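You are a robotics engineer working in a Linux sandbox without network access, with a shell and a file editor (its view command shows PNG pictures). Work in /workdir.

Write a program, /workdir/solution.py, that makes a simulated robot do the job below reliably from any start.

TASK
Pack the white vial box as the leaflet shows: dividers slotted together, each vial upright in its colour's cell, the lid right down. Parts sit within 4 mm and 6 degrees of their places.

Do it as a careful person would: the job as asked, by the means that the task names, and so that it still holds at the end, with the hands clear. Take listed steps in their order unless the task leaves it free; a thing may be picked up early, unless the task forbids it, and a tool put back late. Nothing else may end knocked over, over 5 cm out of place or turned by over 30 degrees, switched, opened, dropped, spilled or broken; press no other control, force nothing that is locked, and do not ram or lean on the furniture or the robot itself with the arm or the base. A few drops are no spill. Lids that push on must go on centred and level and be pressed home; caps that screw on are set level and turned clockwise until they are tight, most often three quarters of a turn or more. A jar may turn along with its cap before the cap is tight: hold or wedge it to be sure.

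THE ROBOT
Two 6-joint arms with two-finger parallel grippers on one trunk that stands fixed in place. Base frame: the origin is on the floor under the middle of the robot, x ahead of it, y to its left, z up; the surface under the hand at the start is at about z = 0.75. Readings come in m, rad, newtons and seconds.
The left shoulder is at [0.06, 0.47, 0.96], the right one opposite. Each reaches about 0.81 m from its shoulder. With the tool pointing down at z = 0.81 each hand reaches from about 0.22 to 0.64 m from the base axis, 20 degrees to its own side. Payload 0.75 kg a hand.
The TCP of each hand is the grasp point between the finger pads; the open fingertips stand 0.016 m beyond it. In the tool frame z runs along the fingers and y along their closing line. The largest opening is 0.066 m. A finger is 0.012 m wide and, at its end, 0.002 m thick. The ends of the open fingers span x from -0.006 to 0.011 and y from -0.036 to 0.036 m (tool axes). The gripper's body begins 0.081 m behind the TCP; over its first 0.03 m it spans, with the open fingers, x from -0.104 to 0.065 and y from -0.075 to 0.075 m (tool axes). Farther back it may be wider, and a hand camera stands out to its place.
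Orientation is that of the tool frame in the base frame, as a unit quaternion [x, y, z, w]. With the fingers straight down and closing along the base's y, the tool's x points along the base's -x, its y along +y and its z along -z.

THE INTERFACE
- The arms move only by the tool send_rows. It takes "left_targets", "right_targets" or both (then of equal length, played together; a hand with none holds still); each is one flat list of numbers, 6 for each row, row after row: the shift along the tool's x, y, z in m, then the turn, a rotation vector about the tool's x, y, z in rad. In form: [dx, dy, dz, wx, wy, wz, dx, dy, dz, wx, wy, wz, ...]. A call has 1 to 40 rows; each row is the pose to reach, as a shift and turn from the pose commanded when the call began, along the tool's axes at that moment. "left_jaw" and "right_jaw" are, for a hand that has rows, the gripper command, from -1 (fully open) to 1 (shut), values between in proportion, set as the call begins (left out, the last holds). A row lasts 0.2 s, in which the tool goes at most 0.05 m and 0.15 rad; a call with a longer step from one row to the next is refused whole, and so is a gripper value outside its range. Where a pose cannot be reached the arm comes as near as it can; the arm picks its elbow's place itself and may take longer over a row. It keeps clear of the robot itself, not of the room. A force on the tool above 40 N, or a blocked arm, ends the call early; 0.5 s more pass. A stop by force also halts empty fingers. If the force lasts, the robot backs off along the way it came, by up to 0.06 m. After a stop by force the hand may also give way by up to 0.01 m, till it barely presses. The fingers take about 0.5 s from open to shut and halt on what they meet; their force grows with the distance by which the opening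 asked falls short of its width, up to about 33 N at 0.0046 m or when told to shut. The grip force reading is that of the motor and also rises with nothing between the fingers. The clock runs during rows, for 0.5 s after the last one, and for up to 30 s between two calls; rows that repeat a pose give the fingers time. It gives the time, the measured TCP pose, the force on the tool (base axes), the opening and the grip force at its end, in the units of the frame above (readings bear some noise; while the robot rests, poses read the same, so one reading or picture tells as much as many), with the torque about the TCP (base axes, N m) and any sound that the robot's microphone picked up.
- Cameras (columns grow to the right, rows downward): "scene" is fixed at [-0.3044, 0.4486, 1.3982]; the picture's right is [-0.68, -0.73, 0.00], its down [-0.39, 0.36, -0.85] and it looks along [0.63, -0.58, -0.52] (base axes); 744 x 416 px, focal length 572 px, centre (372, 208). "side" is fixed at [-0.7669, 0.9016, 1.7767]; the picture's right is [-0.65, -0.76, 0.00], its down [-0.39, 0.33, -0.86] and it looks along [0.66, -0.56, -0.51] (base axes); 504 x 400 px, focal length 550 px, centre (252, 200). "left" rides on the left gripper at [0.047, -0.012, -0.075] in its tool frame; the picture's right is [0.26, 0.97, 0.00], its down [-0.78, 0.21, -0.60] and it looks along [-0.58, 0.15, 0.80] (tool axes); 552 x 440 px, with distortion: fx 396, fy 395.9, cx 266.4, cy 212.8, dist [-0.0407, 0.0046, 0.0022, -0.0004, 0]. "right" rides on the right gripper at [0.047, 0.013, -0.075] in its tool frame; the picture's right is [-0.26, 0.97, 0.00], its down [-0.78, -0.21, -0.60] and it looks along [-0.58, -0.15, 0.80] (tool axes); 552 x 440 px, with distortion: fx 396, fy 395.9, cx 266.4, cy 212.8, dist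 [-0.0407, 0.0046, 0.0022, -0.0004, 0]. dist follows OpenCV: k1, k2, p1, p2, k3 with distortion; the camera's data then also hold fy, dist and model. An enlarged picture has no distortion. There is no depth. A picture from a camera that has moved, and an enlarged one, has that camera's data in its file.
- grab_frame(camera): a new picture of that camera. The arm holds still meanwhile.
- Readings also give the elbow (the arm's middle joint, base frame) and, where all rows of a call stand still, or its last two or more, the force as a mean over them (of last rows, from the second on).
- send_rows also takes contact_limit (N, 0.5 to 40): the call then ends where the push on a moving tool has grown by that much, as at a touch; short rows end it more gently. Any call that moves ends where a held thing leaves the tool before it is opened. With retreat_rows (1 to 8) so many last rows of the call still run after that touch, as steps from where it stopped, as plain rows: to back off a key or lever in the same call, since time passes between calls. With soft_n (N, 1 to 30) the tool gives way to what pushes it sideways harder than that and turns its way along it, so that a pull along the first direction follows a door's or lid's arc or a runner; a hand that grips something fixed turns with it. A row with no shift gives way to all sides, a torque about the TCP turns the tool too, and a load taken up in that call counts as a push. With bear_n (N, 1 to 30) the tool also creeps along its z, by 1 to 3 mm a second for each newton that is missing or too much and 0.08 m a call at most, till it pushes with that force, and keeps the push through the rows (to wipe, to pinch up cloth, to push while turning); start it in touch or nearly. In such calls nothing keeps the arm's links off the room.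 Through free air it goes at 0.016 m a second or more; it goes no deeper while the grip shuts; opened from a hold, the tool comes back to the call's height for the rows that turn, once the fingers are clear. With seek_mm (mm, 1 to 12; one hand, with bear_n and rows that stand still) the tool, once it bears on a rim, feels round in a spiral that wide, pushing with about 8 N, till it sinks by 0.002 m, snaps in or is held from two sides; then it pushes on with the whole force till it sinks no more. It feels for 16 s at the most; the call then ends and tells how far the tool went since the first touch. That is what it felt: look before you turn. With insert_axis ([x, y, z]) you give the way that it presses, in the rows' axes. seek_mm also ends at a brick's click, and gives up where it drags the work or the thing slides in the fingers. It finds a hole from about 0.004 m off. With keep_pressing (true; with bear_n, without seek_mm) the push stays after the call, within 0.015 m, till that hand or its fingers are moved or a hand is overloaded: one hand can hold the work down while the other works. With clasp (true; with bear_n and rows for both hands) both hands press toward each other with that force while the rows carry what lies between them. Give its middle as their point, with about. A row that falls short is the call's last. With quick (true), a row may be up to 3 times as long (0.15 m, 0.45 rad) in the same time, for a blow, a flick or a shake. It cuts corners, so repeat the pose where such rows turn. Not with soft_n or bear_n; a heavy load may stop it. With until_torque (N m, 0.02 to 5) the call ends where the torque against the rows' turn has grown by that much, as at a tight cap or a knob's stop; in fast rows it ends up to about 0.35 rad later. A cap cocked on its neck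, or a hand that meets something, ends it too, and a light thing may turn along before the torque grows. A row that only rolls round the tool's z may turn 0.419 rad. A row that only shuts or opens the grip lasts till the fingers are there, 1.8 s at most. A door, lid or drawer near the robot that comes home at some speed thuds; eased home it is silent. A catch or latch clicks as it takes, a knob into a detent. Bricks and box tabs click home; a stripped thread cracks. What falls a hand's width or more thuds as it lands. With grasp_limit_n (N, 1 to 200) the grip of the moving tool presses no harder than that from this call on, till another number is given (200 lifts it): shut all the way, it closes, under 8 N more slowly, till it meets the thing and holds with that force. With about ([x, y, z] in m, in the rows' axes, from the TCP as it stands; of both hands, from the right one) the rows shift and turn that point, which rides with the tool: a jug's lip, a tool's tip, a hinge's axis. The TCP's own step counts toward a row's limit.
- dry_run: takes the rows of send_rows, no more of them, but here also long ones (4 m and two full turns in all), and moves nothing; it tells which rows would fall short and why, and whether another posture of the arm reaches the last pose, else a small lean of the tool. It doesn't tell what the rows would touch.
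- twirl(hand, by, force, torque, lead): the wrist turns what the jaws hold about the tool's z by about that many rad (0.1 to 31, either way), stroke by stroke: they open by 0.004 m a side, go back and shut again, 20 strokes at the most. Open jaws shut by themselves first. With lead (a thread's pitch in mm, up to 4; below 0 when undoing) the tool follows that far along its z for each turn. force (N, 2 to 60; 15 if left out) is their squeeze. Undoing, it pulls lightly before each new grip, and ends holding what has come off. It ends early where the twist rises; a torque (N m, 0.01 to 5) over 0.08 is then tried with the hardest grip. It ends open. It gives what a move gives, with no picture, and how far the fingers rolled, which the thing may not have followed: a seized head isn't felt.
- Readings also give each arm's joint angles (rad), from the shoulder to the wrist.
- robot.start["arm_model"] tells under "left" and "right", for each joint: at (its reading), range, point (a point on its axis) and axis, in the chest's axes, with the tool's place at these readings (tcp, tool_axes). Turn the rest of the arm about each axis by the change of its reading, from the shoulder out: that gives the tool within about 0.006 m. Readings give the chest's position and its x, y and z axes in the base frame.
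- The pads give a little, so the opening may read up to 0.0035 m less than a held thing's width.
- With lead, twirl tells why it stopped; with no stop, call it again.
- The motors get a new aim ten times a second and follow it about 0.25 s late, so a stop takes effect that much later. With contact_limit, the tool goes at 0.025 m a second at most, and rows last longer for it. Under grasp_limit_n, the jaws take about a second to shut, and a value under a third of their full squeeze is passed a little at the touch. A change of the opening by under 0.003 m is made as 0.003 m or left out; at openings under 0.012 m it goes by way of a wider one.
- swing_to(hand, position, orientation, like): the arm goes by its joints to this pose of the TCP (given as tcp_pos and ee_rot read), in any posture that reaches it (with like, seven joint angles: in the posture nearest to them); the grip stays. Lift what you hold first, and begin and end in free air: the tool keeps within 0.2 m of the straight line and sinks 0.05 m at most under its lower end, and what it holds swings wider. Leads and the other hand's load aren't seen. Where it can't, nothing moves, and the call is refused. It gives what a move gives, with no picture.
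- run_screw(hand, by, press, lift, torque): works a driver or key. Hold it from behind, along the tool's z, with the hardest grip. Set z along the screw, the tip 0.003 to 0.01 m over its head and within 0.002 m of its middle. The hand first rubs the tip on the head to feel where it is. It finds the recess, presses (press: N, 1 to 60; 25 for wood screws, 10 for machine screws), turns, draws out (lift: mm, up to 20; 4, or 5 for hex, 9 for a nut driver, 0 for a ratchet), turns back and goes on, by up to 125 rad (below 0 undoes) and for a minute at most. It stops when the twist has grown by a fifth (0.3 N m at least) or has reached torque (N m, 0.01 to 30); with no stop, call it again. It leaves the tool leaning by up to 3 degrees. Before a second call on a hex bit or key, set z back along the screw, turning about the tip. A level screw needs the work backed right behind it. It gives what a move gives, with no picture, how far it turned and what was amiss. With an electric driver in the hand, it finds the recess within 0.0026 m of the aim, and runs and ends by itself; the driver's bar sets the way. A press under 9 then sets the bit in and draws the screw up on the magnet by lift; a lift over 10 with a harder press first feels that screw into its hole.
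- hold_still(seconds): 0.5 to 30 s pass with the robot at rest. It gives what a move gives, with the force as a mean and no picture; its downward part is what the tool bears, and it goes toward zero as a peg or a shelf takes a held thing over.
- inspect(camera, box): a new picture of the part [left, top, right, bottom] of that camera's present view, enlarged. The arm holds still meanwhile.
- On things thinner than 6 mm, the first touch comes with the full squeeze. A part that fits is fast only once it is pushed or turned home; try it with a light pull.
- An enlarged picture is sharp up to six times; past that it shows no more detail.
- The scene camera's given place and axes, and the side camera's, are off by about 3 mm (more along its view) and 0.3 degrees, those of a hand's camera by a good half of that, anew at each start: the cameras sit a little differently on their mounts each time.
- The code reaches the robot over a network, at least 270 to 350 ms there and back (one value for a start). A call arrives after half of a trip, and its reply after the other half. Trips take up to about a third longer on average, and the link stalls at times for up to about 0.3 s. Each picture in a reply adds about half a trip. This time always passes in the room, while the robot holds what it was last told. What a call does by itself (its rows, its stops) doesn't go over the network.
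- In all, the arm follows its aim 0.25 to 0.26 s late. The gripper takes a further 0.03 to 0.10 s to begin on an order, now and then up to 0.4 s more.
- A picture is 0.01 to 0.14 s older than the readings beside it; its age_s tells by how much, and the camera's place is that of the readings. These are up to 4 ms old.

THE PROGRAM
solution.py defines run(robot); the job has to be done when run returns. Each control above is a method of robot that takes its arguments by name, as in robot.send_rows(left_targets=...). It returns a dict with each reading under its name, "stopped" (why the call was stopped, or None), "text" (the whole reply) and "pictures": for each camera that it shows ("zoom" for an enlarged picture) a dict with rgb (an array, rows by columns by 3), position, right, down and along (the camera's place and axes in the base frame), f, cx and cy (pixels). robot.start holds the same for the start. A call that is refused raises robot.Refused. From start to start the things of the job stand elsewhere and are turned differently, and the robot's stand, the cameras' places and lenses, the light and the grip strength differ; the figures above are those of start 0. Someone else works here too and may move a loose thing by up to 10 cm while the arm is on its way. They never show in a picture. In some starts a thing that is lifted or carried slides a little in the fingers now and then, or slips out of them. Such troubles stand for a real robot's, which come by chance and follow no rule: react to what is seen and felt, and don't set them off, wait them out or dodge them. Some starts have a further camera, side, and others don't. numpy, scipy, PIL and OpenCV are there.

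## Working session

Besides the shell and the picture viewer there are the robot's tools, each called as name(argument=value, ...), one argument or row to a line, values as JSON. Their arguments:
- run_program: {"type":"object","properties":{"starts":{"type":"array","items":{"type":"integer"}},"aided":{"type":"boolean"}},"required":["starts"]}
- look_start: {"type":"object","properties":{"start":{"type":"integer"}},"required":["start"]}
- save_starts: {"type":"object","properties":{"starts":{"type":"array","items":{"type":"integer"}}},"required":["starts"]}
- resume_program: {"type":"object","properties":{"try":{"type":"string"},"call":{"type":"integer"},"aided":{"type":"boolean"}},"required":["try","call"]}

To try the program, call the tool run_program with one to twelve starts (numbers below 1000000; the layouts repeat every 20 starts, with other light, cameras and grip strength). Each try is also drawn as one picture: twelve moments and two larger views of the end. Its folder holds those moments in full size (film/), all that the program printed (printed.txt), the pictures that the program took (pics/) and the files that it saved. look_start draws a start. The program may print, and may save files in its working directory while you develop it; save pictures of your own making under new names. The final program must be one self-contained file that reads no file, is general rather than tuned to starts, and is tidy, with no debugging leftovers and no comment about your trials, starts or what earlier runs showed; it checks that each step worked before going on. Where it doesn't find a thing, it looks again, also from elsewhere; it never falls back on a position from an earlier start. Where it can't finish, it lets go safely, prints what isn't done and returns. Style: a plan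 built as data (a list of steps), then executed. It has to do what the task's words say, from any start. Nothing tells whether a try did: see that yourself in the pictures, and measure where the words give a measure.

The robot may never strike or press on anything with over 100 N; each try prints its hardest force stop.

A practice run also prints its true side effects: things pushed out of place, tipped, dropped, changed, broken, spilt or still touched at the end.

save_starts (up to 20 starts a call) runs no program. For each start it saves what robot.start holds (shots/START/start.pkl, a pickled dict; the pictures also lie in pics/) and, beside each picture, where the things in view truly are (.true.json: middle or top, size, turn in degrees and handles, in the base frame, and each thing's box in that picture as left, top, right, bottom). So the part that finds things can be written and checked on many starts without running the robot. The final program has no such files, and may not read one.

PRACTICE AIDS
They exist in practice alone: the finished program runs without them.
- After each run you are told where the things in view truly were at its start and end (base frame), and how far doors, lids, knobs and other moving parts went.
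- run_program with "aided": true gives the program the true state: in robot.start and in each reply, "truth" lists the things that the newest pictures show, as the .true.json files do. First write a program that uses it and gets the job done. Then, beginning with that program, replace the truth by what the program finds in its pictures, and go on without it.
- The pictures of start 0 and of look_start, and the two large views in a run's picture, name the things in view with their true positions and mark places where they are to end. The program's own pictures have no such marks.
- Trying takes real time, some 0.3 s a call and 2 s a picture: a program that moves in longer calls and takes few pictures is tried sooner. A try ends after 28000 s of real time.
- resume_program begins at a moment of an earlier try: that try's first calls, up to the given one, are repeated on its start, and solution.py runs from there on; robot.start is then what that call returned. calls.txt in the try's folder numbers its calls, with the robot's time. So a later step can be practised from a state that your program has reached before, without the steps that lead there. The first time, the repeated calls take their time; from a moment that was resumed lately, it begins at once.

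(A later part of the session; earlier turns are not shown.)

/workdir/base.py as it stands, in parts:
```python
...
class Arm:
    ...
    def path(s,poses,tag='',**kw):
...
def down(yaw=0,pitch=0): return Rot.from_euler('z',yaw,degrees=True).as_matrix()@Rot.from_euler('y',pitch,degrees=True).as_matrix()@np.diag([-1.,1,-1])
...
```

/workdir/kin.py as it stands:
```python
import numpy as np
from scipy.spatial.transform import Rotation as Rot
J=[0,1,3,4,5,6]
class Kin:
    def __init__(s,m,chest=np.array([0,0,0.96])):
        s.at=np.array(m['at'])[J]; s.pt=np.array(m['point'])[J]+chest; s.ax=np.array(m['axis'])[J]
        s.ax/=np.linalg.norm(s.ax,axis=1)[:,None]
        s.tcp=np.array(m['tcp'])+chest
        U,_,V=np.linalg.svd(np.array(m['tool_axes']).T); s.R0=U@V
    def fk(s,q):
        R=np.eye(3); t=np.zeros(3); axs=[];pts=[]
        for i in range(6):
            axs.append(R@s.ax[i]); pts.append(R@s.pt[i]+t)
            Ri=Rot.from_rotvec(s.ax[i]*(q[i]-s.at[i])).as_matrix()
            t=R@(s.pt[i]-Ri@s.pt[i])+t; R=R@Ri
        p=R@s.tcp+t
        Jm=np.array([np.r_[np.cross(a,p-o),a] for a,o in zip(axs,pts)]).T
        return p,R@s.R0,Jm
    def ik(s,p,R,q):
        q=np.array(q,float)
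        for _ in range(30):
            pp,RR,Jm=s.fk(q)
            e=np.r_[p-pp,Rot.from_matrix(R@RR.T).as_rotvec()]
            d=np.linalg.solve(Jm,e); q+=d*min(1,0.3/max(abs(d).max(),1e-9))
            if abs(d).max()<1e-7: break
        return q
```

```bash
cd /workdir; python3 - <<'E'
import pickle,numpy as np,glob
np.set_printoptions(precision=1,suppress=True,linewidth=200)
o=pickle.load(open(sorted(glob.glob('runs/*/fr.pkl'))[-1],'rb'))
q0=o[0][1]
for t,c,q,j,tm,f in o: print(t,round(tm,1),(c-q0)[0].round(4)*1e3,(q-q0)*1e3,'  d',(q-c)*1e3)
E
```

```text
stair 2.1 0.0 [-0.3  5.1  5.5 -1.8 -1.4 -2.3]   d [-0.3  5.1  5.5 -1.8 -1.4 -2.3]
stair 3.2 2.0 [-0.8  6.   4.9 -0.3 -0.2 -3.2]   d [-2.8  4.   6.9 -2.3 -2.2 -5.2]
stair 4.2 4.0 [-0.3  5.8  5.3  2.6 -0.4 -3.4]   d [-4.3  1.8  9.3 -1.4 -4.4 -7.4]
stair 5.2 6.0 [ 2.1  6.6  6.1  2.7  0.8 -1.1]   d [-3.9  0.6 12.1 -3.3 -5.2 -7.1]
stair 6.2 8.0 [ 2.7 15.7  6.6  9.  10.8  6. ]   d [-5.3  7.7 14.6  1.   2.8 -2. ]
stair 7.2 10.0 [ 8.4 16.8  4.8  9.1  8.7  9.6]   d [-1.6  6.8 14.8 -0.9 -1.3 -0.4]
stair 8.2 12.0 [ 8.7 20.5  2.5  9.2 10.   9.9]   d [-3.3  8.5 14.5 -2.8 -2.  -2.1]
stair 9.2 14.0 [10.9 21.1  1.7  9.3 13.1 10.1]   d [-3.1  7.1 15.7 -4.7 -0.9 -3.9]
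stair 10.2 16.0 [13.1 21.4  2.   9.4 12.5 12.2]   d [-2.9  5.4 18.  -6.6 -3.5 -3.8]
stair 11.2 18.0 [15.7 21.5  1.   9.6 13.3 16.9]   d [-2.3  3.5 19.  -8.4 -4.7 -1.1]
stair 12.3 20.0 [15.8 27.3 -6.3 19.9 18.8 16.4]   d [-4.2  7.3 13.7 -0.1 -1.2 -3.6]
stair 13.4 22.0 [17.  29.7 -9.9 21.5 24.1 17.2]   d [-5.   7.7 12.1 -0.5  2.1 -4.8]
stair 14.4 24.0 [ 19.6  31.6 -14.1  20.1  24.9  20.2]   d [-4.4  7.6  9.9 -3.9  0.9 -3.8]
stair 15.4 26.0 [ 20.3  33.7 -14.   23.3  28.2  22.2]   d [-5.7  7.7 12.  -2.7  2.2 -3.8]
stair 16.4 28.0 [ 21.8  36.4 -17.   25.   32.7  23.3]   d [-6.2  8.4 11.  -3.   4.7 -4.7]
stair 17.4 30.0 [ 24.   35.5 -16.   26.5  31.1  25.1]   d [-6.   5.5 14.  -3.5  1.1 -4.9]
stair 18.4 32.0 [ 29.5  37.1 -17.4  25.5  32.2  31. ]   d [-2.5  5.1 14.6 -6.5  0.2 -1. ]
stair 19.5 34.0 [ 31.   38.8 -19.5  32.9  33.7  32.7]   d [-3.   4.8 14.5 -1.1 -0.3 -1.3]
stair 20.6 36.0 [ 34.3  39.7 -19.2  31.7  33.9  36.2]   d [-1.7  3.7 16.8 -4.3 -2.1  0.2]
stair 21.6 38.0 [ 35.   43.3 -21.3  33.3  33.7  36.5]   d [-3.   5.3 16.7 -4.7 -4.3 -1.5]
stair 22.6 40.0 [ 36.6  46.3 -23.1  33.6  35.3  38.1]   d [-3.4  6.3 16.9 -6.4 -4.7 -1.9]
stair 23.6 42.0 [ 40.   47.4 -23.5  33.8  34.4  41.4]   d [-2.   5.4 18.5 -8.2 -7.6 -0.6]
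stair 24.6 44.0 [ 39.8  54.3 -31.7  44.5  45.   41. ]   d [-4.2 10.3 12.3  0.5  1.  -3. ]
stair 25.6 46.0 [ 40.1  55.8 -34.   44.5  45.9  41.3]   d [-5.9  9.8 12.  -1.5 -0.1 -4.7]
stair 26.6 48.0 [ 43.5  56.3 -34.1  44.7  45.3  44.6]   d [-4.5  8.3 13.9 -3.3 -2.7 -3.4]
stair 27.6 50.0 [ 46.   56.  -33.7  44.9  45.   47. ]   d [-4.   6.  16.3 -5.1 -5.  -3. ]
stair 28.6 52.0 [ 47.8  60.  -37.1  48.4  52.7  48.2]   d [-4.2  8.  14.9 -3.6  0.7 -3.8]
stair 29.6 54.0 [ 49.1  59.2 -37.5  50.   55.1  49.2]   d [-4.9  5.2 16.5 -4.   1.1 -4.8]
stair 30.6 56.0 [ 51.   60.6 -37.9  50.2  54.   51. ]   d [-5.   4.6 18.1 -5.8 -2.  -5. ]
stair 31.6 58.0 [ 52.   62.3 -38.7  56.1  52.7  52.6]   d [-6.   4.3 19.3 -1.9 -5.3 -5.4]
stair 32.7 60.0 [ 55.4  64.6 -41.2  56.7  55.4  58. ]   d [-4.6  4.6 18.8 -3.3 -4.6 -2. ]
stair 33.7 62.0 [ 56.9  72.3 -50.1  60.3  64.9  58.9]   d [-5.1 10.3 11.9 -1.7  2.9 -3.1]
stair 34.7 64.0 [ 58.3  72.6 -50.9  60.4  65.3  60.3]   d [-5.7  8.6 13.1 -3.6  1.3 -3.7]
stair 35.7 66.0 [ 65.4  73.9 -52.3  59.7  66.5  67.6]   d [-0.6  7.9 13.7 -6.3  0.5  1.6]
stair 36.7 68.0 [ 66.9  74.  -52.8  59.9  66.8  69.1]   d [-1.1  6.  15.2 -8.1 -1.2  1.1]
stair 37.7 66.0 [ 65.7  74.  -52.3  62.6  66.2  67.3]   d [-0.3  8.  13.7 -3.4  0.2  1.3]
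stair 38.7 64.0 [ 65.7  73.9 -52.5  62.6  66.4  67.3]   d [ 1.7  9.9 11.5 -1.4  2.4  3.3]
stair 39.7 62.0 [ 66.3  73.6 -53.4  61.3  69.1  68.3]   d [ 4.3 11.6  8.6 -0.7  7.1  6.3]
stair 40.8 60.0 [ 66.6  74.1 -54.4  59.7  68.3  67. ]   d [ 6.6 14.1  5.6 -0.3  8.3  7. ]
stair 41.8 58.0 [ 64.1  74.7 -55.6  59.5  69.1  64.6]   d [ 6.1 16.7  2.4  1.5 11.1  6.6]
stair 42.8 56.0 [ 62.7  74.7 -53.1  57.2  56.9  63.2]   d [ 6.7 18.7  2.9  1.2  0.9  7.2]
stair 43.8 54.0 [ 57.4  74.5 -52.   55.2  54.9  58.2]   d [ 3.4 20.5  2.   1.2  0.9  4.2]
stair 44.8 52.0 [ 55.7  74.6 -51.9  56.6  56.2  56.3]   d [ 3.7 22.6  0.1  4.6  4.2  4.3]
stair 45.8 50.0 [ 53.2  74.8 -52.3  56.4  56.5  53.9]   d [ 3.2 24.8 -2.3  6.4  6.5  3.9]
stair 46.8 48.0 [ 52.5  75.7 -46.   46.4  51.5  53.2]   d [ 4.5 27.7  2.  -1.6  3.5  5.2]
stair 47.8 46.0 [ 52.9  74.8 -44.6  44.9  49.7  53.8]   d [ 6.9 28.8  1.4 -1.1  3.7  7.8]
stair 48.8 44.0 [ 51.9  74.6 -44.6  44.9  49.9  54.9]   d [ 7.9 30.6 -0.6  0.9  5.9 10.9]
stair 49.8 42.0 [ 47.7  72.8 -41.6  41.5  46.3  51.4]   d [ 5.7 30.8  0.4 -0.5  4.3  9.4]
stair 50.8 40.0 [ 46.8  72.7 -41.5  41.3  46.3  48.5]   d [ 6.8 32.7 -1.5  1.3  6.3  8.5]
stair 51.8 38.0 [ 44.3  71.2 -41.1  36.7  46.3  47.1]   d [ 6.3 33.2 -3.1 -1.3  8.3  9.1]
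stair 52.8 36.0 [ 40.4  69.3 -38.8  37.7  44.6  40.9]   d [ 4.4 33.3 -2.8  1.7  8.6  4.9]
stair 53.8 34.0 [ 41.4  63.5 -29.7  30.2  34.6  43.5]   d [ 7.4 29.5  4.3 -3.8  0.6  9.5]
stair 54.9 32.0 [ 40.4  63.2 -29.9  30.2  35.1  44.6]   d [ 8.4 31.2  2.1 -1.8  3.1 12.6]
stair 55.9 30.0 [ 37.   60.8 -27.8  31.3  34.   40.8]   d [ 7.  30.8  2.2  1.3  4.  10.8]
stair 56.9 28.0 [ 34.8  57.9 -25.7  29.5  33.6  37.1]   d [ 6.8 29.9  2.3  1.5  5.6  9.1]
stair 57.9 26.0 [ 31.2  56.8 -24.4  27.8  32.1  33.9]   d [ 5.2 30.8  1.6  1.8  6.1  7.9]
stair 59.0 24.0 [ 31.1  55.  -23.9  24.6  28.   34.6]   d [ 7.1 31.   0.1  0.6  4.  10.6]
stair 60.0 22.0 [ 29.5  48.7 -16.1  24.4  23.7  32.9]   d [ 7.5 26.7  5.9  2.4  1.7 10.9]
stair 61.0 20.0 [ 25.9  48.3 -15.2  24.2  23.2  29.4]   d [ 5.9 28.3  4.8  4.2  3.2  9.4]
stair 62.0 18.0 [ 21.9  48.8 -16.6  23.9  24.3  25.4]   d [ 3.9 30.8  1.4  5.9  6.3  7.4]
stair 63.0 16.0 [ 19.7  45.5 -10.5  18.8  11.8  16.4]   d [ 3.7 29.5  5.5  2.8 -4.2  0.4]
stair 64.0 14.0 [16.8 44.6 -9.1 18.7 11.3 15.4]   d [ 2.8 30.6  4.9  4.7 -2.7  1.4]
stair 65.0 12.0 [15.1 43.  -7.9 17.2 13.2 14.2]   d [ 3.1 31.   4.1  5.2  1.2  2.2]
stair 66.0 10.0 [10.1 40.5 -7.1 18.4 13.6  8.9]   d [ 0.1 30.5  2.9  8.4  3.6 -1.1]
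stair 67.0 8.0 [10.  40.4 -8.3  6.5  9.5  7.8]   d [ 2.  32.4 -0.3 -1.5  1.5 -0.2]
stair 68.0 6.0 [10.7 39.1 -7.7  5.1  8.8  8.8]   d [ 4.7 33.1 -1.7 -0.9  2.8  2.8]
stair 69.0 4.0 [10.1 37.3 -3.   5.   6.   8.3]   d [ 6.1 33.3  1.   1.   2.   4.3]
stair 70.1 2.0 [ 7.4 36.1 -2.6  5.   6.7  7.6]   d [ 5.4 34.1 -0.6  3.   4.7  5.6]
stair 71.2 0.0 [ 4.  36.8 -4.   4.8  7.5  2.2]   d [ 4.  36.8 -4.   4.8  7.5  2.2]
dither0 74.8 -2.0 [-2.  24.2  8.2 -2.9 -1.8 -1.7]   d [ 0.  26.2  6.2 -0.9  0.2  0.3]
dither0 78.4 -0.5 [-0.1 20.9 14.7 -1.4 -3.7 -0.2]   d [ 0.4 21.4 14.2 -0.9 -3.2  0.3]
dither0 82.0 1.0 [ 2.  17.8  8.7  0.1  1.2  1.5]   d [ 1.  16.8  9.7 -0.9  0.2  0.5]
dither0 85.6 2.5 [ 2.5 22.7  3.7  0.2  7.   4. ]   d [ 0.  20.2  6.2 -2.3  4.5  1.5]
dither1 92.0 -2.0 [-3.6 12.1 15.7 -0.1 -0.2 -2.1]   d [-1.6 14.1 13.7  1.9  1.8 -0.1]
dither1 98.5 -0.5 [-0.5 18.3 10.   0.  -0.6  0.9]   d [-0.  18.8  9.5  0.5 -0.1  1.4]
dither1 104.9 1.0 [ 1.7 16.  10.   0.1  1.6  1.2]   d [ 0.7 15.  11.  -0.9  0.6  0.2]
dither1 111.3 2.5 [ 6.1 18.4 11.2  4.6 -0.7  6.4]   d [ 3.6 15.9 13.7  2.1 -3.2  3.9]
dither2 116.3 -2.0 [-2.4 20.1  9.  -1.5  2.8 -2.6]   d [-0.4 22.1  7.   0.5  4.8 -0.6]
dither2 121.4 -0.5 [ 1.4 18.7 10.8 -1.3  2.4  1.2]   d [ 1.9 19.2 10.3 -0.8  2.9  1.7]
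dither2 126.4 1.0 [ 1.2 21.2  8.3 -1.3  2.4  1. ]   d [ 0.2 20.2  9.3 -2.3  1.4  0. ]
dither2 131.4 2.5 [ 0.8 21.8  4.6  1.6  8.2 -0.1]   d [-1.7 19.3  7.1 -0.9  5.7 -2.6]
```

```bash
cd /workdir && python3 - <<'E'
import pickle,numpy as np,glob
from kin import *
np.set_printoptions(precision=1,suppress=True,linewidth=200)
o=pickle.load(open(sorted(glob.glob('runs/*/fr.pkl'))[-1],'rb'))
k=Kin(pickle.load(open('shots/1/start.pkl','rb'))['arm_model']['right'])
q0=o[0][1];print(q0)
for t,c,q,j,tm,f in o[:50]:
    p,R,_=k.fk(c);p2,R2,_=k.fk(q)
    print(t,'joint-cmd',(j-c)*1e3,'joint-ik',(j-q)*1e3,'pos',(p2-p)*1e3,'rot',Rot.from_matrix(R2@R.T).as_rotvec()*1e3,f)
E
```

```text
[0.8 0.3 1.5 0.  1.3 0.8]
stair joint-cmd [-0.1  7.1  4.1 -0.5  0.8 -3.1] joint-ik [ 0.2  1.9 -1.5  1.3  2.2 -0.8] pos [-0.6 -1.3 -3.9] rot [-7.9  5.2  2.5] [0.6, 0.6, 2.8]
stair joint-cmd [-2.1  5.1  6.1 -2.5 -1.2 -5.1] joint-ik [ 0.6  1.1 -0.9 -0.2  1.1  0.1] pos [ 0.2 -2.3 -3.8] rot [-7.8  4.4  3. ] [0.0, -0.9, 2.2]
stair joint-cmd [-4.1  3.1  8.1 -1.5 -3.2 -7.1] joint-ik [ 0.2  1.3 -1.2 -0.1  1.2  0.3] pos [ 0.4 -2.7 -3.5] rot [-5.7  3.7  3.5] [0.8, 0.6, 2.4]
stair joint-cmd [-4.1  1.1 12.1 -3.5 -5.2 -7.1] joint-ik [-0.2  0.5 -0.  -0.2  0.1 -0. ] pos [ 0.1 -3.3 -3.8] rot [-7.5  2.9  4. ] [0.4, 0.2, 1.7]
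stair joint-cmd [-5.1  8.1 14.1  1.5  2.8 -2.1] joint-ik [ 0.1  0.4 -0.5  0.4  0.  -0.1] pos [-1.7 -4.9 -7.6] rot [-17.4  18.1  -3.5] [-3.8, -5.8, -1.3]
stair joint-cmd [-1.1  6.1 16.1 -0.5 -2.2 -0.1] joint-ik [ 0.4 -0.7  1.3  0.3 -0.8  0.3] pos [-2.1 -3.5 -7.3] rot [-15.3  13.3  -1. ] [-1.8, -2.6, 0.9]
stair joint-cmd [-3.1  7.1 16.1 -2.5 -3.2 -2.1] joint-ik [ 0.2 -1.4  1.5  0.2 -1.2  0. ] pos [-1.1 -4.1 -7.9] rot [-17.1  12.5  -0.5] [-4.0, -5.7, -1.4]
stair joint-cmd [-4.1  7.1 16.1 -4.5 -3.2 -3.1] joint-ik [-1.  -0.   0.3  0.1 -2.2  0.8] pos [-1.3 -4.7 -7.6] rot [-18.9  11.8   2. ] [-4.6, -3.7, -0.9]
stair joint-cmd [-2.1  5.1 18.1 -6.5 -5.2 -3.1] joint-ik [ 0.8 -0.3  0.1  0.  -1.7  0.7] pos [-1.1 -4.9 -7.5] rot [-18.7   9.    2.5] [-4.1, -4.1, -0.4]
stair joint-cmd [-2.1  3.1 19.1 -8.5 -5.2 -1.1] joint-ik [ 0.1 -0.5  0.  -0.1 -0.4  0. ] pos [-1. -5. -7.] rot [-18.6   6.2   1. ] [-4.0, -4.7, -1.0]
stair joint-cmd [-4.1  6.1 15.1  0.5 -2.2 -3.1] joint-ik [ 0.1 -1.2  1.4  0.6 -0.9  0.5] pos [-1.1 -4.  -7.1] rot [-14.4  13.4  -0.6] [-3.6, -4.6, -0.9]
stair joint-cmd [-5.1  8.1 14.1 -1.5  0.8 -4.1] joint-ik [-0.1  0.4  2.  -1.1 -1.3  0.7] pos [-0.9 -4.4 -6.8] rot [-16.1  14.6  -0.1] [-4.0, -5.4, -1.2]
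stair joint-cmd [-5.1  6.1 12.1 -2.5 -1.2 -2.1] joint-ik [-0.7 -1.6  2.2  1.3 -2.1  1.7] pos [-0.  -4.1 -6.2] rot [-15.9   9.8   0.3] [-2.0, -3.2, 0.0]
stair joint-cmd [-5.1  7.1 14.1 -2.5  0.8 -4.1] joint-ik [ 0.6 -0.6  2.   0.1 -1.4 -0.3] pos [-0.4 -4.9 -6.8] rot [-17.7  13.   -1.2] [-4.3, -4.3, -0.9]
stair joint-cmd [-5.1  9.1 11.1 -2.5  3.8 -4.1] joint-ik [ 1.1  0.7  0.1  0.4 -0.9  0.6] pos [-0.3 -5.3 -6.8] rot [-19.5  14.3  -0.7] [-4.0, -5.4, -1.2]
stair joint-cmd [-6.1  7.1 13.1 -4.5  1.8 -3.1] joint-ik [-0.1  1.6 -0.9 -1.1  0.8  1.7] pos [-0.3 -5.3 -6.4] rot [-17.2  11.5  -0.3] [-2.8, -3.7, -1.0]
stair joint-cmd [-2.1  5.1 15.1 -6.5 -0.2 -1.1] joint-ik [ 0.3 -0.   0.5 -0.  -0.4 -0.1] pos [-1.  -4.7 -6.4] rot [-18.9   8.7   0.2] [-4.1, -5.1, -0.4]
stair joint-cmd [-3.1  3.1 17.1  0.5 -2.2 -2.1] joint-ik [-0.2 -1.7  2.5  1.5 -1.8 -0.8] pos [-1.6 -4.  -6.2] rot [-14.7  12.   -1.4] [-3.6, -4.1, 0.4]
stair joint-cmd [-3.1  2.1 17.1 -1.5 -4.2 -0.1] joint-ik [-1.4 -1.6  0.3  2.7 -2.  -0.3] pos [-1.7 -4.3 -6.4] rot [-16.4   9.2  -0.9] [-4.1, -4.1, -0.8]
stair joint-cmd [-3.1  5.1 16.1 -3.5 -2.2 -2.1] joint-ik [-0.1 -0.2 -0.7  1.2  2.2 -0.6] pos [-0.9 -4.4 -7.1] rot [-16.1   8.4  -0.5] [-3.6, -4.9, -0.6]
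stair joint-cmd [-3.1  7.1 16.1 -5.5 -4.2 -1.1] joint-ik [ 0.3  0.8 -0.8  0.9  0.6  0.8] pos [-0.5 -4.7 -7.6] rot [-17.8   7.6  -0. ] [-3.9, -5.0, -2.0]
stair joint-cmd [-2.1  7.1 16.1 -7.5 -6.2 -1.1] joint-ik [-0.1  1.7 -2.5  0.7  1.4 -0.5] pos [-0.6 -4.5 -7.7] rot [-17.5   4.9   0.4] [-2.8, -3.6, -0.3]
stair joint-cmd [-4.1 12.1 11.1  0.5  1.8 -3.1] joint-ik [ 0.   1.7 -1.2  0.   0.8 -0.1] pos [-1.2 -4.  -8. ] rot [-17.2  16.1  -1.2] [-3.9, -5.3, 0.0]
stair joint-cmd [-6.1 10.1 12.1 -1.5 -0.2 -5.1] joint-ik [-0.2  0.3  0.1 -0.  -0.  -0.4] pos [-0.1 -4.5 -7.7] rot [-16.8  13.3  -0.8] [-3.4, -5.5, -0.6]
stair joint-cmd [-5.1  8.1 14.1 -3.5 -2.2 -4.1] joint-ik [-0.6 -0.2  0.1 -0.3  0.6 -0.7] pos [-0.3 -4.3 -7.6] rot [-16.5  10.5  -0.4] [-2.1, -3.0, 1.1]
stair joint-cmd [-5.1  6.1 16.1 -5.5 -4.2 -4.1] joint-ik [-1.1  0.  -0.2 -0.4  0.8 -1.1] pos [-0.3 -4.6 -7.3] rot [-16.1   7.7   0. ] [-2.6, -2.7, 1.4]
stair joint-cmd [-3.1  7.1 16.1 -3.5  0.8 -2.1] joint-ik [ 1.  -0.9  1.2  0.   0.2  1.7] pos [-1.  -5.  -7.7] rot [-19.7  13.    0.6] [-3.7, -5.7, -0.5]
stair joint-cmd [-4.1  7.1 16.1 -5.5  2.8 -3.1] joint-ik [ 0.8  1.9 -0.5 -1.6  1.8  1.7] pos [-0.9 -5.6 -6.9] rot [-19.3  12.2   1. ] [-3.1, -4.8, -1.1]
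stair joint-cmd [-4.1  5.1 16.1 -7.5  0.8 -3.1] joint-ik [ 0.8  0.5 -2.  -1.7  2.8  1.9] pos [-0.5 -5.7 -7.1] rot [-18.9   9.4   1.4] [-2.9, -5.2, -0.7]
stair joint-cmd [-6.1  5.1 18.1 -1.5 -5.2 -5.1] joint-ik [-0.2  0.7 -1.2  0.3  0.2  0.3] pos [-0.5 -5.2 -7.3] rot [-14.6  10.6  -0.4] [-3.7, -4.5, 0.0]
stair joint-cmd [-4.1  4.1 20.1 -3.5 -5.2 -3.1] joint-ik [ 0.4 -0.5  1.3 -0.2 -0.6 -1.1] pos [-0.8 -5.1 -7.4] rot [-16.3   9.8  -2. ] [-4.1, -5.4, -1.1]
stair joint-cmd [-5.1 11.1 10.1 -1.5  4.8 -2.1] joint-ik [-0.   0.8 -1.8  0.2  2.   0.9] pos [-0.7 -4.8 -7.9] rot [-19.8  15.2  -1.4] [-5.1, -5.3, -1.3]
stair joint-cmd [-5.1  9.1 12.1 -3.5  2.8 -2.1] joint-ik [ 0.6  0.5 -1.   0.   1.5  1.6] pos [-0.1 -5.2 -7.5] rot [-19.4  12.4  -1.1] [-4.2, -6.0, -1.0]
stair joint-cmd [-2.1  7.1 14.1 -5.5  0.8 -1.1] joint-ik [-1.5 -0.9  0.4  0.7  0.4 -2.7] pos [-1.5 -4.1 -7.4] rot [-20.9   9.6  -0.6] [-3.0, -4.4, -1.4]
stair joint-cmd [-2.1  7.1 16.1 -7.5 -1.2 -1.1] joint-ik [-1.1  1.   0.9  0.6  0.1 -2.3] pos [-1.1 -4.5 -7. ] rot [-20.5   6.8  -0.2] [-3.2, -5.0, -0.5]
stair joint-cmd [-0.1  9.1 12.1 -5.5  0.8  2.9] joint-ik [ 0.2  1.1 -1.7 -2.2  0.7  1.6] pos [-2.  -3.6 -7.4] rot [-18.9  11.6  -0.7] [-2.3, -3.1, 0.4]
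stair joint-cmd [ 1.9 11.1 10.1 -3.5  2.8  4.9] joint-ik [ 0.2  1.2 -1.5 -2.2  0.4  1.6] pos [-2.9 -2.7 -7.6] rot [-19.4  14.4  -1.1] [-2.2, -4.8, -1.1]
stair joint-cmd [ 3.9 13.1  7.1 -1.5  8.8  6.9] joint-ik [-0.4  1.5 -1.6 -0.9  1.8  0.6] pos [-4.1 -2.  -7.5] rot [-21.8  17.2  -1.4] [-5.5, -4.7, -1.2]
stair joint-cmd [ 5.9 15.1  5.1  0.5  8.8  6.9] joint-ik [-0.8  0.9 -0.6  0.7  0.5 -0.1] pos [-4.6 -0.9 -7.8] rot [-22.1  18.    0.3] [-1.3, -0.3, -0.6]
stair joint-cmd [ 5.9 17.1  3.1  2.5 10.8  6.9] joint-ik [-0.3  0.4  0.6  1.  -0.3  0.3] pos [-4.5 -0.5 -7.9] rot [-22.5  20.7  -0.1] [-1.8, -0.4, -0.2]
stair joint-cmd [ 6.9 19.1  2.1  0.5  0.8  7.9] joint-ik [ 0.2  0.4 -0.8 -0.7 -0.1  0.7] pos [-3.4  1.  -9.1] rot [-17.   15.4  -0.7] [3.8, 3.5, 0.7]
stair joint-cmd [ 2.9 21.1  0.1  2.5  2.8  3.9] joint-ik [-0.5  0.6 -2.   1.3  1.9 -0.4] pos [-2.1  0.2 -9.7] rot [-17.4  16.2  -1.1] [2.2, 1.9, -0.1]
stair joint-cmd [ 3.9 23.1  0.1  4.5  4.8  4.9] joint-ik [ 0.2  0.5  0.  -0.1  0.6  0.6] pos [ -2.9   0.6 -10. ] rot [-17.7  20.9  -1.5] [1.3, 1.8, -0.2]
stair joint-cmd [ 3.9 25.1 -1.9  6.5  6.8  4.9] joint-ik [0.6 0.3 0.3 0.1 0.4 1. ] pos [ -2.9   0.8 -10.3] rot [-18.1  23.7  -1.9] [2.4, 3.7, -0.1]
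stair joint-cmd [ 3.9 27.1  5.1 -3.5  1.8  6.9] joint-ik [-0.7 -0.6  3.1 -1.9 -1.6  1.7] pos [ -2.6  -0.3 -12.9] rot [-26.4  20.6  -0. ] [5.9, 5.9, 0.0]
stair joint-cmd [ 5.9 27.1  3.1 -1.5  3.8  8.9] joint-ik [-1.  -1.7  1.7 -0.4  0.2  1. ] pos [ -3.4   0.5 -13.2] rot [-26.8  21.3  -0.5] [3.8, 3.8, -0.7]
stair joint-cmd [ 7.9 29.1  1.1  0.5  5.8 10.9] joint-ik [-0.1 -1.5  1.7 -0.4 -0.1 -0. ] pos [ -4.    1.1 -13.4] rot [-27.2  24.1  -2.9] [4.0, 6.7, -0.4]
stair joint-cmd [ 4.9 31.1 -0.9 -0.5  5.8  8.9] joint-ik [-0.9  0.3 -1.3 -0.   1.6 -0.5] pos [ -3.    0.3 -13.8] rot [-27.5  22.9  -3.3] [4.7, 5.3, -1.2]
stair joint-cmd [ 6.9 33.1 -0.9  1.5  5.8  9.9] joint-ik [ 0.   0.4  0.6  0.1 -0.5  1.3] pos [ -3.6   1.  -14.1] rot [-27.8  25.7  -1.8] [5.4, 5.8, 0.7]
stair joint-cmd [ 4.9 33.1 -2.9 -0.5  7.8  7.9] joint-ik [-1.4 -0.2  0.2  0.8 -0.4 -1.2] pos [ -3.    0.5 -13.9] rot [-30.1  24.5  -2.1] [4.0, 6.1, -0.5]
```

```bash
cd /workdir && cat base.py kin.py > solution.py; cat >> solution.py <<'E'
def run(robot):
    s='right'; k=Kin(robot.start['arm_model'][s]); a=Arm(robot,s); out=[]
    p=np.array([.37,-.15,.95]); R=down()
    robot.swing_to(hand=s,position=list(map(float,p)),orientation=list(map(float,Rot.from_matrix(R).as_quat()))); a.p,a.R=p,R
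    def go(tag,dp,w,n=1):
        P=p+np.array(dp)*1e-3; RR=Rot.from_rotvec(np.array(w)*1e-3).as_matrix()@R
        r=a.path([(P,RR)]*n)
        out.append((tag,np.array(dp,float),np.array(w,float),(np.array(r[s+'_tcp_pos'])-p)*1e3,(Rot.from_quat(r[s+'_ee_rot'])*Rot.from_matrix(R).inv()).as_rotvec()*1e3,np.array(r[s+'_joint angles'])[J],r[s+'_wrist_torque']))
    for x in range(0,40,2): go('yaw',[0,0,0],[0,0,x])
    for x in range(40,0,-4): go('yaw',[0,0,0],[0,0,x])
    for x in range(0,40,2): go('roll',[0,0,0],[x*.7,x*.7,0])
    go('back',[0,0,0],[0,0,0])
    t=np.array([-.7,.7,0])
    for x in np.arange(8,13,.2): go('side',t*x,[0,0,0])
    for x in np.arange(25,30,.2): go('down',t*13+[0,0,-x],[0,0,0])
    pickle.dump(out,open('fr.pkl','wb'))
E
```

```text
(no output)
```

run_program(
  starts=[4],
)

```text
start 4: the program ran to its end; ended at 107 s after 102 calls; force stops 0; side effects: none; picture: runs/010_start4/film.png
truly, at the start (base frame, m): white vial box middle [0.367, -0.06, 0.778], turned -107.0 degrees; long card divider middle [0.322, -0.275, 0.78], turned -84.0 degrees; short card divider middle [0.253, -0.235, 0.78], turned -84.0 degrees; short card divider middle [0.26, -0.301, 0.78], turned -84.0 degrees; short card divider middle [0.266, -0.367, 0.78], turned -84.0 degrees; white box lid middle [0.422, -0.276, 0.78], turned -106.0 degrees; red sealed vial middle [0.372, 0.215, 0.793], turned -90.0 degrees; red sealed vial middle [0.308, 0.165, 0.793], turned -90.0 degrees; yellow sealed vial middle [0.308, 0.265, 0.793], turned -90.0 degrees; yellow sealed vial middle [0.306, 0.04, 0.789], turned 103.0 degrees; green sealed vial middle [0.308, 0.115, 0.793], turned -90.0 degrees; green sealed vial middle [0.35, 0.366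, 0.789], turned -157.0 degrees; blue sealed vial middle [0.372, 0.165, 0.793], turned -90.0 degrees; blue sealed vial middle [0.308, 0.215, 0.793], turned -90.0 degrees; vial stand middle [0.34, 0.19, 0.761], turned -90.0 degrees; vial box leaflet middle [0.589, 0.204, 0.883], turned -96.0 degrees
truly, at the end (base frame, m): white vial box middle [0.367, -0.06, 0.778], turned -107.0 degrees; long card divider middle [0.322, -0.275, 0.78], turned -84.0 degrees; short card divider middle [0.253, -0.235, 0.78], turned -84.0 degrees; short card divider middle [0.26, -0.301, 0.78], turned -84.0 degrees; short card divider middle [0.266, -0.367, 0.78], turned -84.0 degrees; white box lid middle [0.422, -0.276, 0.78], turned -106.0 degrees; red sealed vial middle [0.372, 0.215, 0.793], turned -90.0 degrees; red sealed vial middle [0.308, 0.165, 0.793], turned -90.0 degrees; yellow sealed vial middle [0.308, 0.265, 0.793], turned -90.0 degrees; yellow sealed vial middle [0.306, 0.04, 0.789], turned 103.0 degrees; green sealed vial middle [0.308, 0.115, 0.793], turned -90.0 degrees; green sealed vial middle [0.35, 0.366, 0.789], turned -157.0 degrees; blue sealed vial middle [0.372, 0.165, 0.793], turned -90.0 degrees; blue sealed vial middle [0.308, 0.215, 0.793], turned -90.0 degrees; divider holder middle [0.334, -0.294, 0.759], turned -84.0 degrees; vial cap middle [0.554, -0.143, 0.782], turned -90.0 degrees
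```

```bash
cd /workdir; python3 - <<'E'
import pickle,numpy as np,glob
np.set_printoptions(precision=1,suppress=True,linewidth=200)
o=pickle.load(open(sorted(glob.glob('runs/*/fr.pkl'))[-1],'rb'))
j0=o[0][5]
for t,dp,w,P,W,j,tq in o:
    if t=='yaw': print(t,w[2],P,W,tq[2])
    elif t in('roll','back'): print(t,w[0],P,W,(j-j0)*1e3)
    else: print(t,dp,P,W)
E
```

```text
yaw 0.0 [-1.4 -0.3 -4.4] [-10.  12.  -6.] -0.04
yaw 2.0 [-1.4 -0.4 -4.6] [-10.  12.  -6.] -0.07
yaw 4.0 [-0.9 -1.  -6.3] [-12.  10.  -2.] -0.06
yaw 6.0 [-0.9 -1.1 -6.5] [-12.   8.  -2.] -0.06
yaw 8.0 [-1.  -0.9 -7.3] [-10.  10.   4.] -0.03
yaw 10.0 [-1.1 -1.  -7.4] [-10.  10.   4.] -0.07
yaw 12.0 [-1.2 -1.  -7.6] [-10.  10.   4.] -0.02
yaw 14.0 [-1.4 -0.9 -7.7] [-10.  12.  10.] -0.03
yaw 16.0 [-1.8 -1.1 -7.7] [-10.  14.  10.] -0.05
yaw 18.0 [-1.8 -1.1 -7.7] [-10.  14.  10.] -0.04
yaw 20.0 [-1.5 -1.8 -7.8] [-14.  12.  14.] -0.01
yaw 22.0 [-1.7 -1.7 -7.8] [-14.  14.  16.] -0.04
yaw 24.0 [-1.7 -1.7 -7.8] [-14.  14.  16.] -0.07
yaw 26.0 [-1.7 -1.7 -7.9] [-14.  14.  16.] -0.01
yaw 28.0 [-2.3 -2.2 -7.6] [-16.  18.  20.] -0.07
yaw 30.0 [-2.3 -2.2 -7.5] [-16.  18.  20.] -0.05
yaw 32.0 [-1.3 -1.5 -7.8] [-12.  14.  22.] -0.08
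yaw 34.0 [-1.3 -1.5 -7.9] [-12.  14.  22.] -0.1
yaw 36.0 [-1.7 -1.5 -7.9] [-12.  16.  30.] -0.05
yaw 38.0 [-2.  -1.9 -7.8] [-14.  16.  30.] -0.01
yaw 40.0 [-1.9 -2.1 -7.8] [-16.  16.  32.] -0.05
yaw 36.0 [-1.4 -1.5 -7.6] [-12.  14.  32.] 0.01
yaw 32.0 [-1.5 -1.4 -7.7] [-12.  14.  32.] -0.01
yaw 28.0 [-1.5 -1.5 -7.7] [-12.  14.  32.] -0.02
yaw 24.0 [-1.1 -2.  -7.8] [-16.  12.  24.] 0.02
yaw 20.0 [-1.1 -2.3 -7.9] [-16.  12.  24.] 0.03
yaw 16.0 [-1.9 -2.5 -8. ] [-18.  16.  22.] 0.11
yaw 12.0 [-1.9 -2.4 -8. ] [-18.  16.  22.] 0.1
yaw 8.0 [-1.8 -1.5 -8. ] [-12.  16.   8.] 0.09
yaw 4.0 [-1.7 -1.4 -8. ] [-12.  16.   8.] 0.06
roll 0.0 [-1.3 -1.9 -8.1] [-14.  14.   4.] [ 0.  1.  8. -3. -7. -9.]
roll 1.4 [-1.4 -2.  -8.1] [-16.  14.   4.] [ 0.  1. 10. -3. -7. -9.]
roll 2.8 [-1.4 -2.  -8.1] [-16.  14.   4.] [ 0.  1.  8. -3. -7. -9.]
roll 4.199999999999999 [-2.1 -1.8 -8.1] [-14.  18.   0.] [ 0.  3.  8.  0. -3. -6.]
roll 5.6 [-1.8 -1.2 -8.2] [-12.  16.   0.] [ 0.  3.  8.  2. -7. -6.]
roll 7.0 [-1.9 -1.3 -8.2] [-12.  18.   0.] [ 0.  3. 10.  2. -7. -7.]
roll 8.399999999999999 [-1.9 -1.3 -8.3] [-12.  18.   0.] [ 0.  3. 10.  2. -7. -7.]
roll 9.799999999999999 [-3.4 -1.5 -8.3] [-8. 28.  0.] [ -2.   3.  10.  11.  -2. -11.]
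roll 11.2 [-3.3 -1.4 -8.3] [-8. 28.  0.] [ -3.   3.   8.  11.  -2. -11.]
roll 12.6 [-2.8 -0.6 -8.1] [-6. 26.  0.] [ -3.   3.   8.  14.  -5. -13.]
roll 14.0 [-2.8 -0.7 -8.2] [-6. 26.  0.] [ -3.   3.   8.  14.  -5. -13.]
roll 15.399999999999999 [-2.8 -0.7 -8.3] [-6. 26.  0.] [ -3.   3.  10.  14.  -5. -13.]
roll 16.799999999999997 [-2.8 -0.8 -8.3] [-6. 26.  0.] [ -3.   3.  10.  14.  -5. -13.]
roll 18.2 [-2.5 -0.5 -8.3] [ 4. 32.  0.] [ -9.   3.  10.  25.  -7. -21.]
roll 19.599999999999998 [-2.5 -0.5 -8.3] [ 6. 32.  0.] [ -9.   3.  10.  25.  -7. -21.]
roll 21.0 [-2.5 -0.6 -8.3] [ 6. 32.  0.] [ -9.   3.  10.  25.  -7. -21.]
roll 22.4 [-2.3 -0.5 -8.4] [ 6. 32.  0.] [ -9.   3.  10.  25.  -9. -21.]
roll 23.799999999999997 [-2.3 -0.6 -8.5] [ 6. 32.  0.] [ -9.   3.  10.  25.  -9. -21.]
roll 25.2 [-2.3 -0.6 -8.5] [ 6. 32.  0.] [ -9.   3.  10.  27.  -9. -21.]
roll 26.599999999999998 [-3.7 -1.3 -8.4] [ 6. 46.  0.] [-12.   3.  10.  35.  -3. -27.]
back 0.0 [-0.4 -2.8 -8.6] [-12.  18.   0.] [ -5.   3.  10.   2.  -9. -13.]
side [-5.6  5.6  0. ] [-6.3  2.6 -8.6] [-12.  18.   2.]
side [-5.7  5.7  0. ] [-6.4  2.7 -8.6] [-12.  18.   0.]
side [-5.9  5.9  0. ] [-6.4  2.7 -8.6] [-12.  16.   0.]
side [-6.  6.  0.] [-6.5  2.7 -8.6] [-12.  16.   0.]
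side [-6.2  6.2  0. ] [-6.5  2.7 -8.6] [-12.  16.   0.]
side [-6.3  6.3  0. ] [-6.4  3.3 -8.8] [-12.  16.   0.]
side [-6.4  6.4  0. ] [-6.7  3.6 -8.8] [-12.  16.   0.]
side [-6.6  6.6  0. ] [-6.8  3.6 -8.9] [-12.  16.   0.]
side [-6.7  6.7  0. ] [-6.9  3.6 -8.9] [-12.  16.   0.]
side [-6.9  6.9  0. ] [-7.1  3.4 -8.9] [-12.  16.   0.]
side [-7.  7.  0.] [-7.1  3.4 -8.9] [-12.  16.   0.]
side [-7.1  7.1  0. ] [-7.2  3.4 -8.9] [-12.  16.   0.]
side [-7.3  7.3  0. ] [-7.2  3.5 -8.9] [-12.  16.   0.]
side [-7.4  7.4  0. ] [-7.8  4.2 -8.9] [-12.  16.   0.]
side [-7.6  7.6  0. ] [-7.8  4.2 -8.9] [-12.  16.   0.]
side [-7.7  7.7  0. ] [-7.9  4.3 -8.9] [-12.  16.   0.]
side [-7.8  7.8  0. ] [-7.9  4.3 -8.9] [-12.  16.   0.]
side [-8.  8.  0.] [-8.   4.4 -8.9] [-12.  16.   0.]
side [-8.1  8.1  0. ] [-8.   4.4 -9. ] [-12.  16.   0.]
side [-8.3  8.3  0. ] [-8.1  4.4 -9. ] [-12.  16.   0.]
side [-8.4  8.4  0. ] [-8.1  4.5 -9. ] [-14.  16.   0.]
side [-8.5  8.5  0. ] [-8.2  4.5 -9. ] [-14.  16.   0.]
side [-8.7  8.7  0. ] [-8.2  4.5 -9. ] [-14.  16.   0.]
side [-8.8  8.8  0. ] [-8.2  4.5 -9. ] [-14.  16.   2.]
side [-9.  9.  0.] [-8.3  4.6 -9. ] [-14.  16.   2.]
down [ -9.1   9.1 -25. ] [ -7.8   6.  -27.9] [-4.  6.  0.]
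down [ -9.1   9.1 -25.2] [ -8.4   6.3 -29.6] [-6.  8.  0.]
down [ -9.1   9.1 -25.4] [ -8.6   6.3 -29.8] [-6.  8.  0.]
down [ -9.1   9.1 -25.6] [ -8.7   6.3 -30.2] [-6.  8.  0.]
down [ -9.1   9.1 -25.8] [ -8.7   6.1 -31.1] [-8. 10.  0.]
down [ -9.1   9.1 -26. ] [ -8.6   6.4 -31.3] [-6.  8.  0.]
down [ -9.1   9.1 -26.2] [ -8.7   6.3 -31.5] [-6. 10.  0.]
down [ -9.1   9.1 -26.4] [ -8.7   6.3 -31.6] [-6. 10.  0.]
down [ -9.1   9.1 -26.6] [ -8.7   6.3 -32. ] [-8. 10.  0.]
down [ -9.1   9.1 -26.8] [ -8.8   6.3 -32.1] [-8. 10.  0.]
down [ -9.1   9.1 -27. ] [ -8.8   6.2 -32.3] [-8. 10.  0.]
down [ -9.1   9.1 -27.2] [ -8.9   6.2 -32.4] [-8. 10.  0.]
down [ -9.1   9.1 -27.4] [ -9.    6.2 -32.5] [-8. 10.  0.]
down [ -9.1   9.1 -27.6] [ -8.8   6.4 -32.6] [-6. 10.  0.]
down [ -9.1   9.1 -27.8] [ -8.9   6.3 -32.8] [-6. 10.  0.]
down [ -9.1   9.1 -28. ] [ -9.    6.2 -33. ] [-8. 10.  0.]
down [ -9.1   9.1 -28.2] [ -8.9   6.6 -33.2] [-6. 10.  0.]
down [ -9.1   9.1 -28.4] [ -8.9   6.5 -33.4] [-8. 10.  0.]
down [ -9.1   9.1 -28.6] [ -9.    6.5 -33.5] [-8. 10.  0.]
down [ -9.1   9.1 -28.8] [ -8.5   6.9 -33.9] [-6.  8.  2.]
down [ -9.1   9.1 -29. ] [ -8.6   6.8 -34.1] [-6.  8.  2.]
down [ -9.1   9.1 -29.2] [ -8.7   6.7 -34.3] [-6.  8.  2.]
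down [ -9.1   9.1 -29.4] [ -9.    6.8 -34.5] [-6.  8.  2.]
down [ -9.1   9.1 -29.6] [ -9.1   6.7 -34.7] [-6.  8.  2.]
down [ -9.1   9.1 -29.8] [ -9.2   6.6 -34.9] [-6. 10.  2.]
```

```bash
cd /workdir && cat base.py kin.py > solution.py; cat >> solution.py <<'E'
def run(robot):
    s='right'; k=Kin(robot.start['arm_model'][s]); a=Arm(robot,s); out=[]
    def q_of(r): return k.ik(np.array(r[s+'_tcp_pos']),Rot.from_quat(r[s+'_ee_rot']).as_matrix(),np.array(r[s+'_joint angles'])[J])
    q=k.ik(np.array([.37,-.15,.95]),down(),k.at); p,R,_=k.fk(q)
    robot.swing_to(hand=s,position=list(map(float,p)),orientation=list(map(float,Rot.from_matrix(R).as_quat()))); a.p,a.R=p,R
    def go(tag,ds):
        r=a.path([k.fk(q+d)[:2] for d in ds]); out.append((tag,ds[-1]+q,q_of(r),np.array(r[s+'_joint angles'])[J],r['time_s'],r[s+'_ft_force'],r[s+'_wrist_torque']))
    one=np.array([1,1,-1,1,1,1])*1e-3
    for x in list(range(2,40,2))+list(range(40,-10,-2)): go('stair',[one*x]*8)
    for j in range(6):
        for x in(3,6,9,12,15,18,21,24,0): go('j%d'%j,[np.eye(6)[j]*x*1e-3-one*8]*8)
    pickle.dump((out,robot.start['arm_model'][s]),open('fr.pkl','wb'))
E
```

```text
(no output)
```

run_program(
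  starts=[4],
)

```text
start 4: the program ran to its end; ended at 242 s after 99 calls; force stops 0; side effects: none; picture: runs/011_start4/film.png
truly, at the start (base frame, m): white vial box middle [0.367, -0.06, 0.778], turned -107.0 degrees; long card divider middle [0.322, -0.275, 0.78], turned -84.0 degrees; short card divider middle [0.253, -0.235, 0.78], turned -84.0 degrees; short card divider middle [0.26, -0.301, 0.78], turned -84.0 degrees; short card divider middle [0.266, -0.367, 0.78], turned -84.0 degrees; white box lid middle [0.422, -0.276, 0.78], turned -106.0 degrees; red sealed vial middle [0.372, 0.215, 0.793], turned -90.0 degrees; red sealed vial middle [0.308, 0.165, 0.793], turned -90.0 degrees; yellow sealed vial middle [0.308, 0.265, 0.793], turned -90.0 degrees; yellow sealed vial middle [0.306, 0.04, 0.789], turned 103.0 degrees; green sealed vial middle [0.308, 0.115, 0.793], turned -90.0 degrees; green sealed vial middle [0.35, 0.366, 0.789], turned -157.0 degrees; blue sealed vial middle [0.372, 0.165, 0.793], turned -90.0 degrees; blue sealed vial middle [0.308, 0.215, 0.793], turned -90.0 degrees; vial stand middle [0.34, 0.19, 0.761], turned -90.0 degrees; vial box leaflet middle [0.589, 0.204, 0.883], turned -96.0 degrees
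truly, at the end (base frame, m): white vial box middle [0.367, -0.06, 0.778], turned -107.0 degrees; long card divider middle [0.322, -0.275, 0.78], turned -84.0 degrees; short card divider middle [0.253, -0.235, 0.78], turned -84.0 degrees; short card divider middle [0.26, -0.301, 0.78], turned -84.0 degrees; short card divider middle [0.266, -0.367, 0.78], turned -84.0 degrees; white box lid middle [0.422, -0.276, 0.78], turned -106.0 degrees; red sealed vial middle [0.372, 0.215, 0.793], turned -90.0 degrees; red sealed vial middle [0.308, 0.165, 0.793], turned -90.0 degrees; yellow sealed vial middle [0.308, 0.265, 0.793], turned -90.0 degrees; yellow sealed vial middle [0.306, 0.04, 0.789], turned 103.0 degrees; green sealed vial middle [0.308, 0.115, 0.793], turned -90.0 degrees; green sealed vial middle [0.35, 0.366, 0.789], turned -157.0 degrees; blue sealed vial middle [0.372, 0.165, 0.793], turned -90.0 degrees; blue sealed vial middle [0.308, 0.215, 0.793], turned -90.0 degrees; divider holder middle [0.334, -0.294, 0.759], turned -84.0 degrees; headspace cap middle [0.555, -0.26, 0.821], turned -90.0 degrees
```

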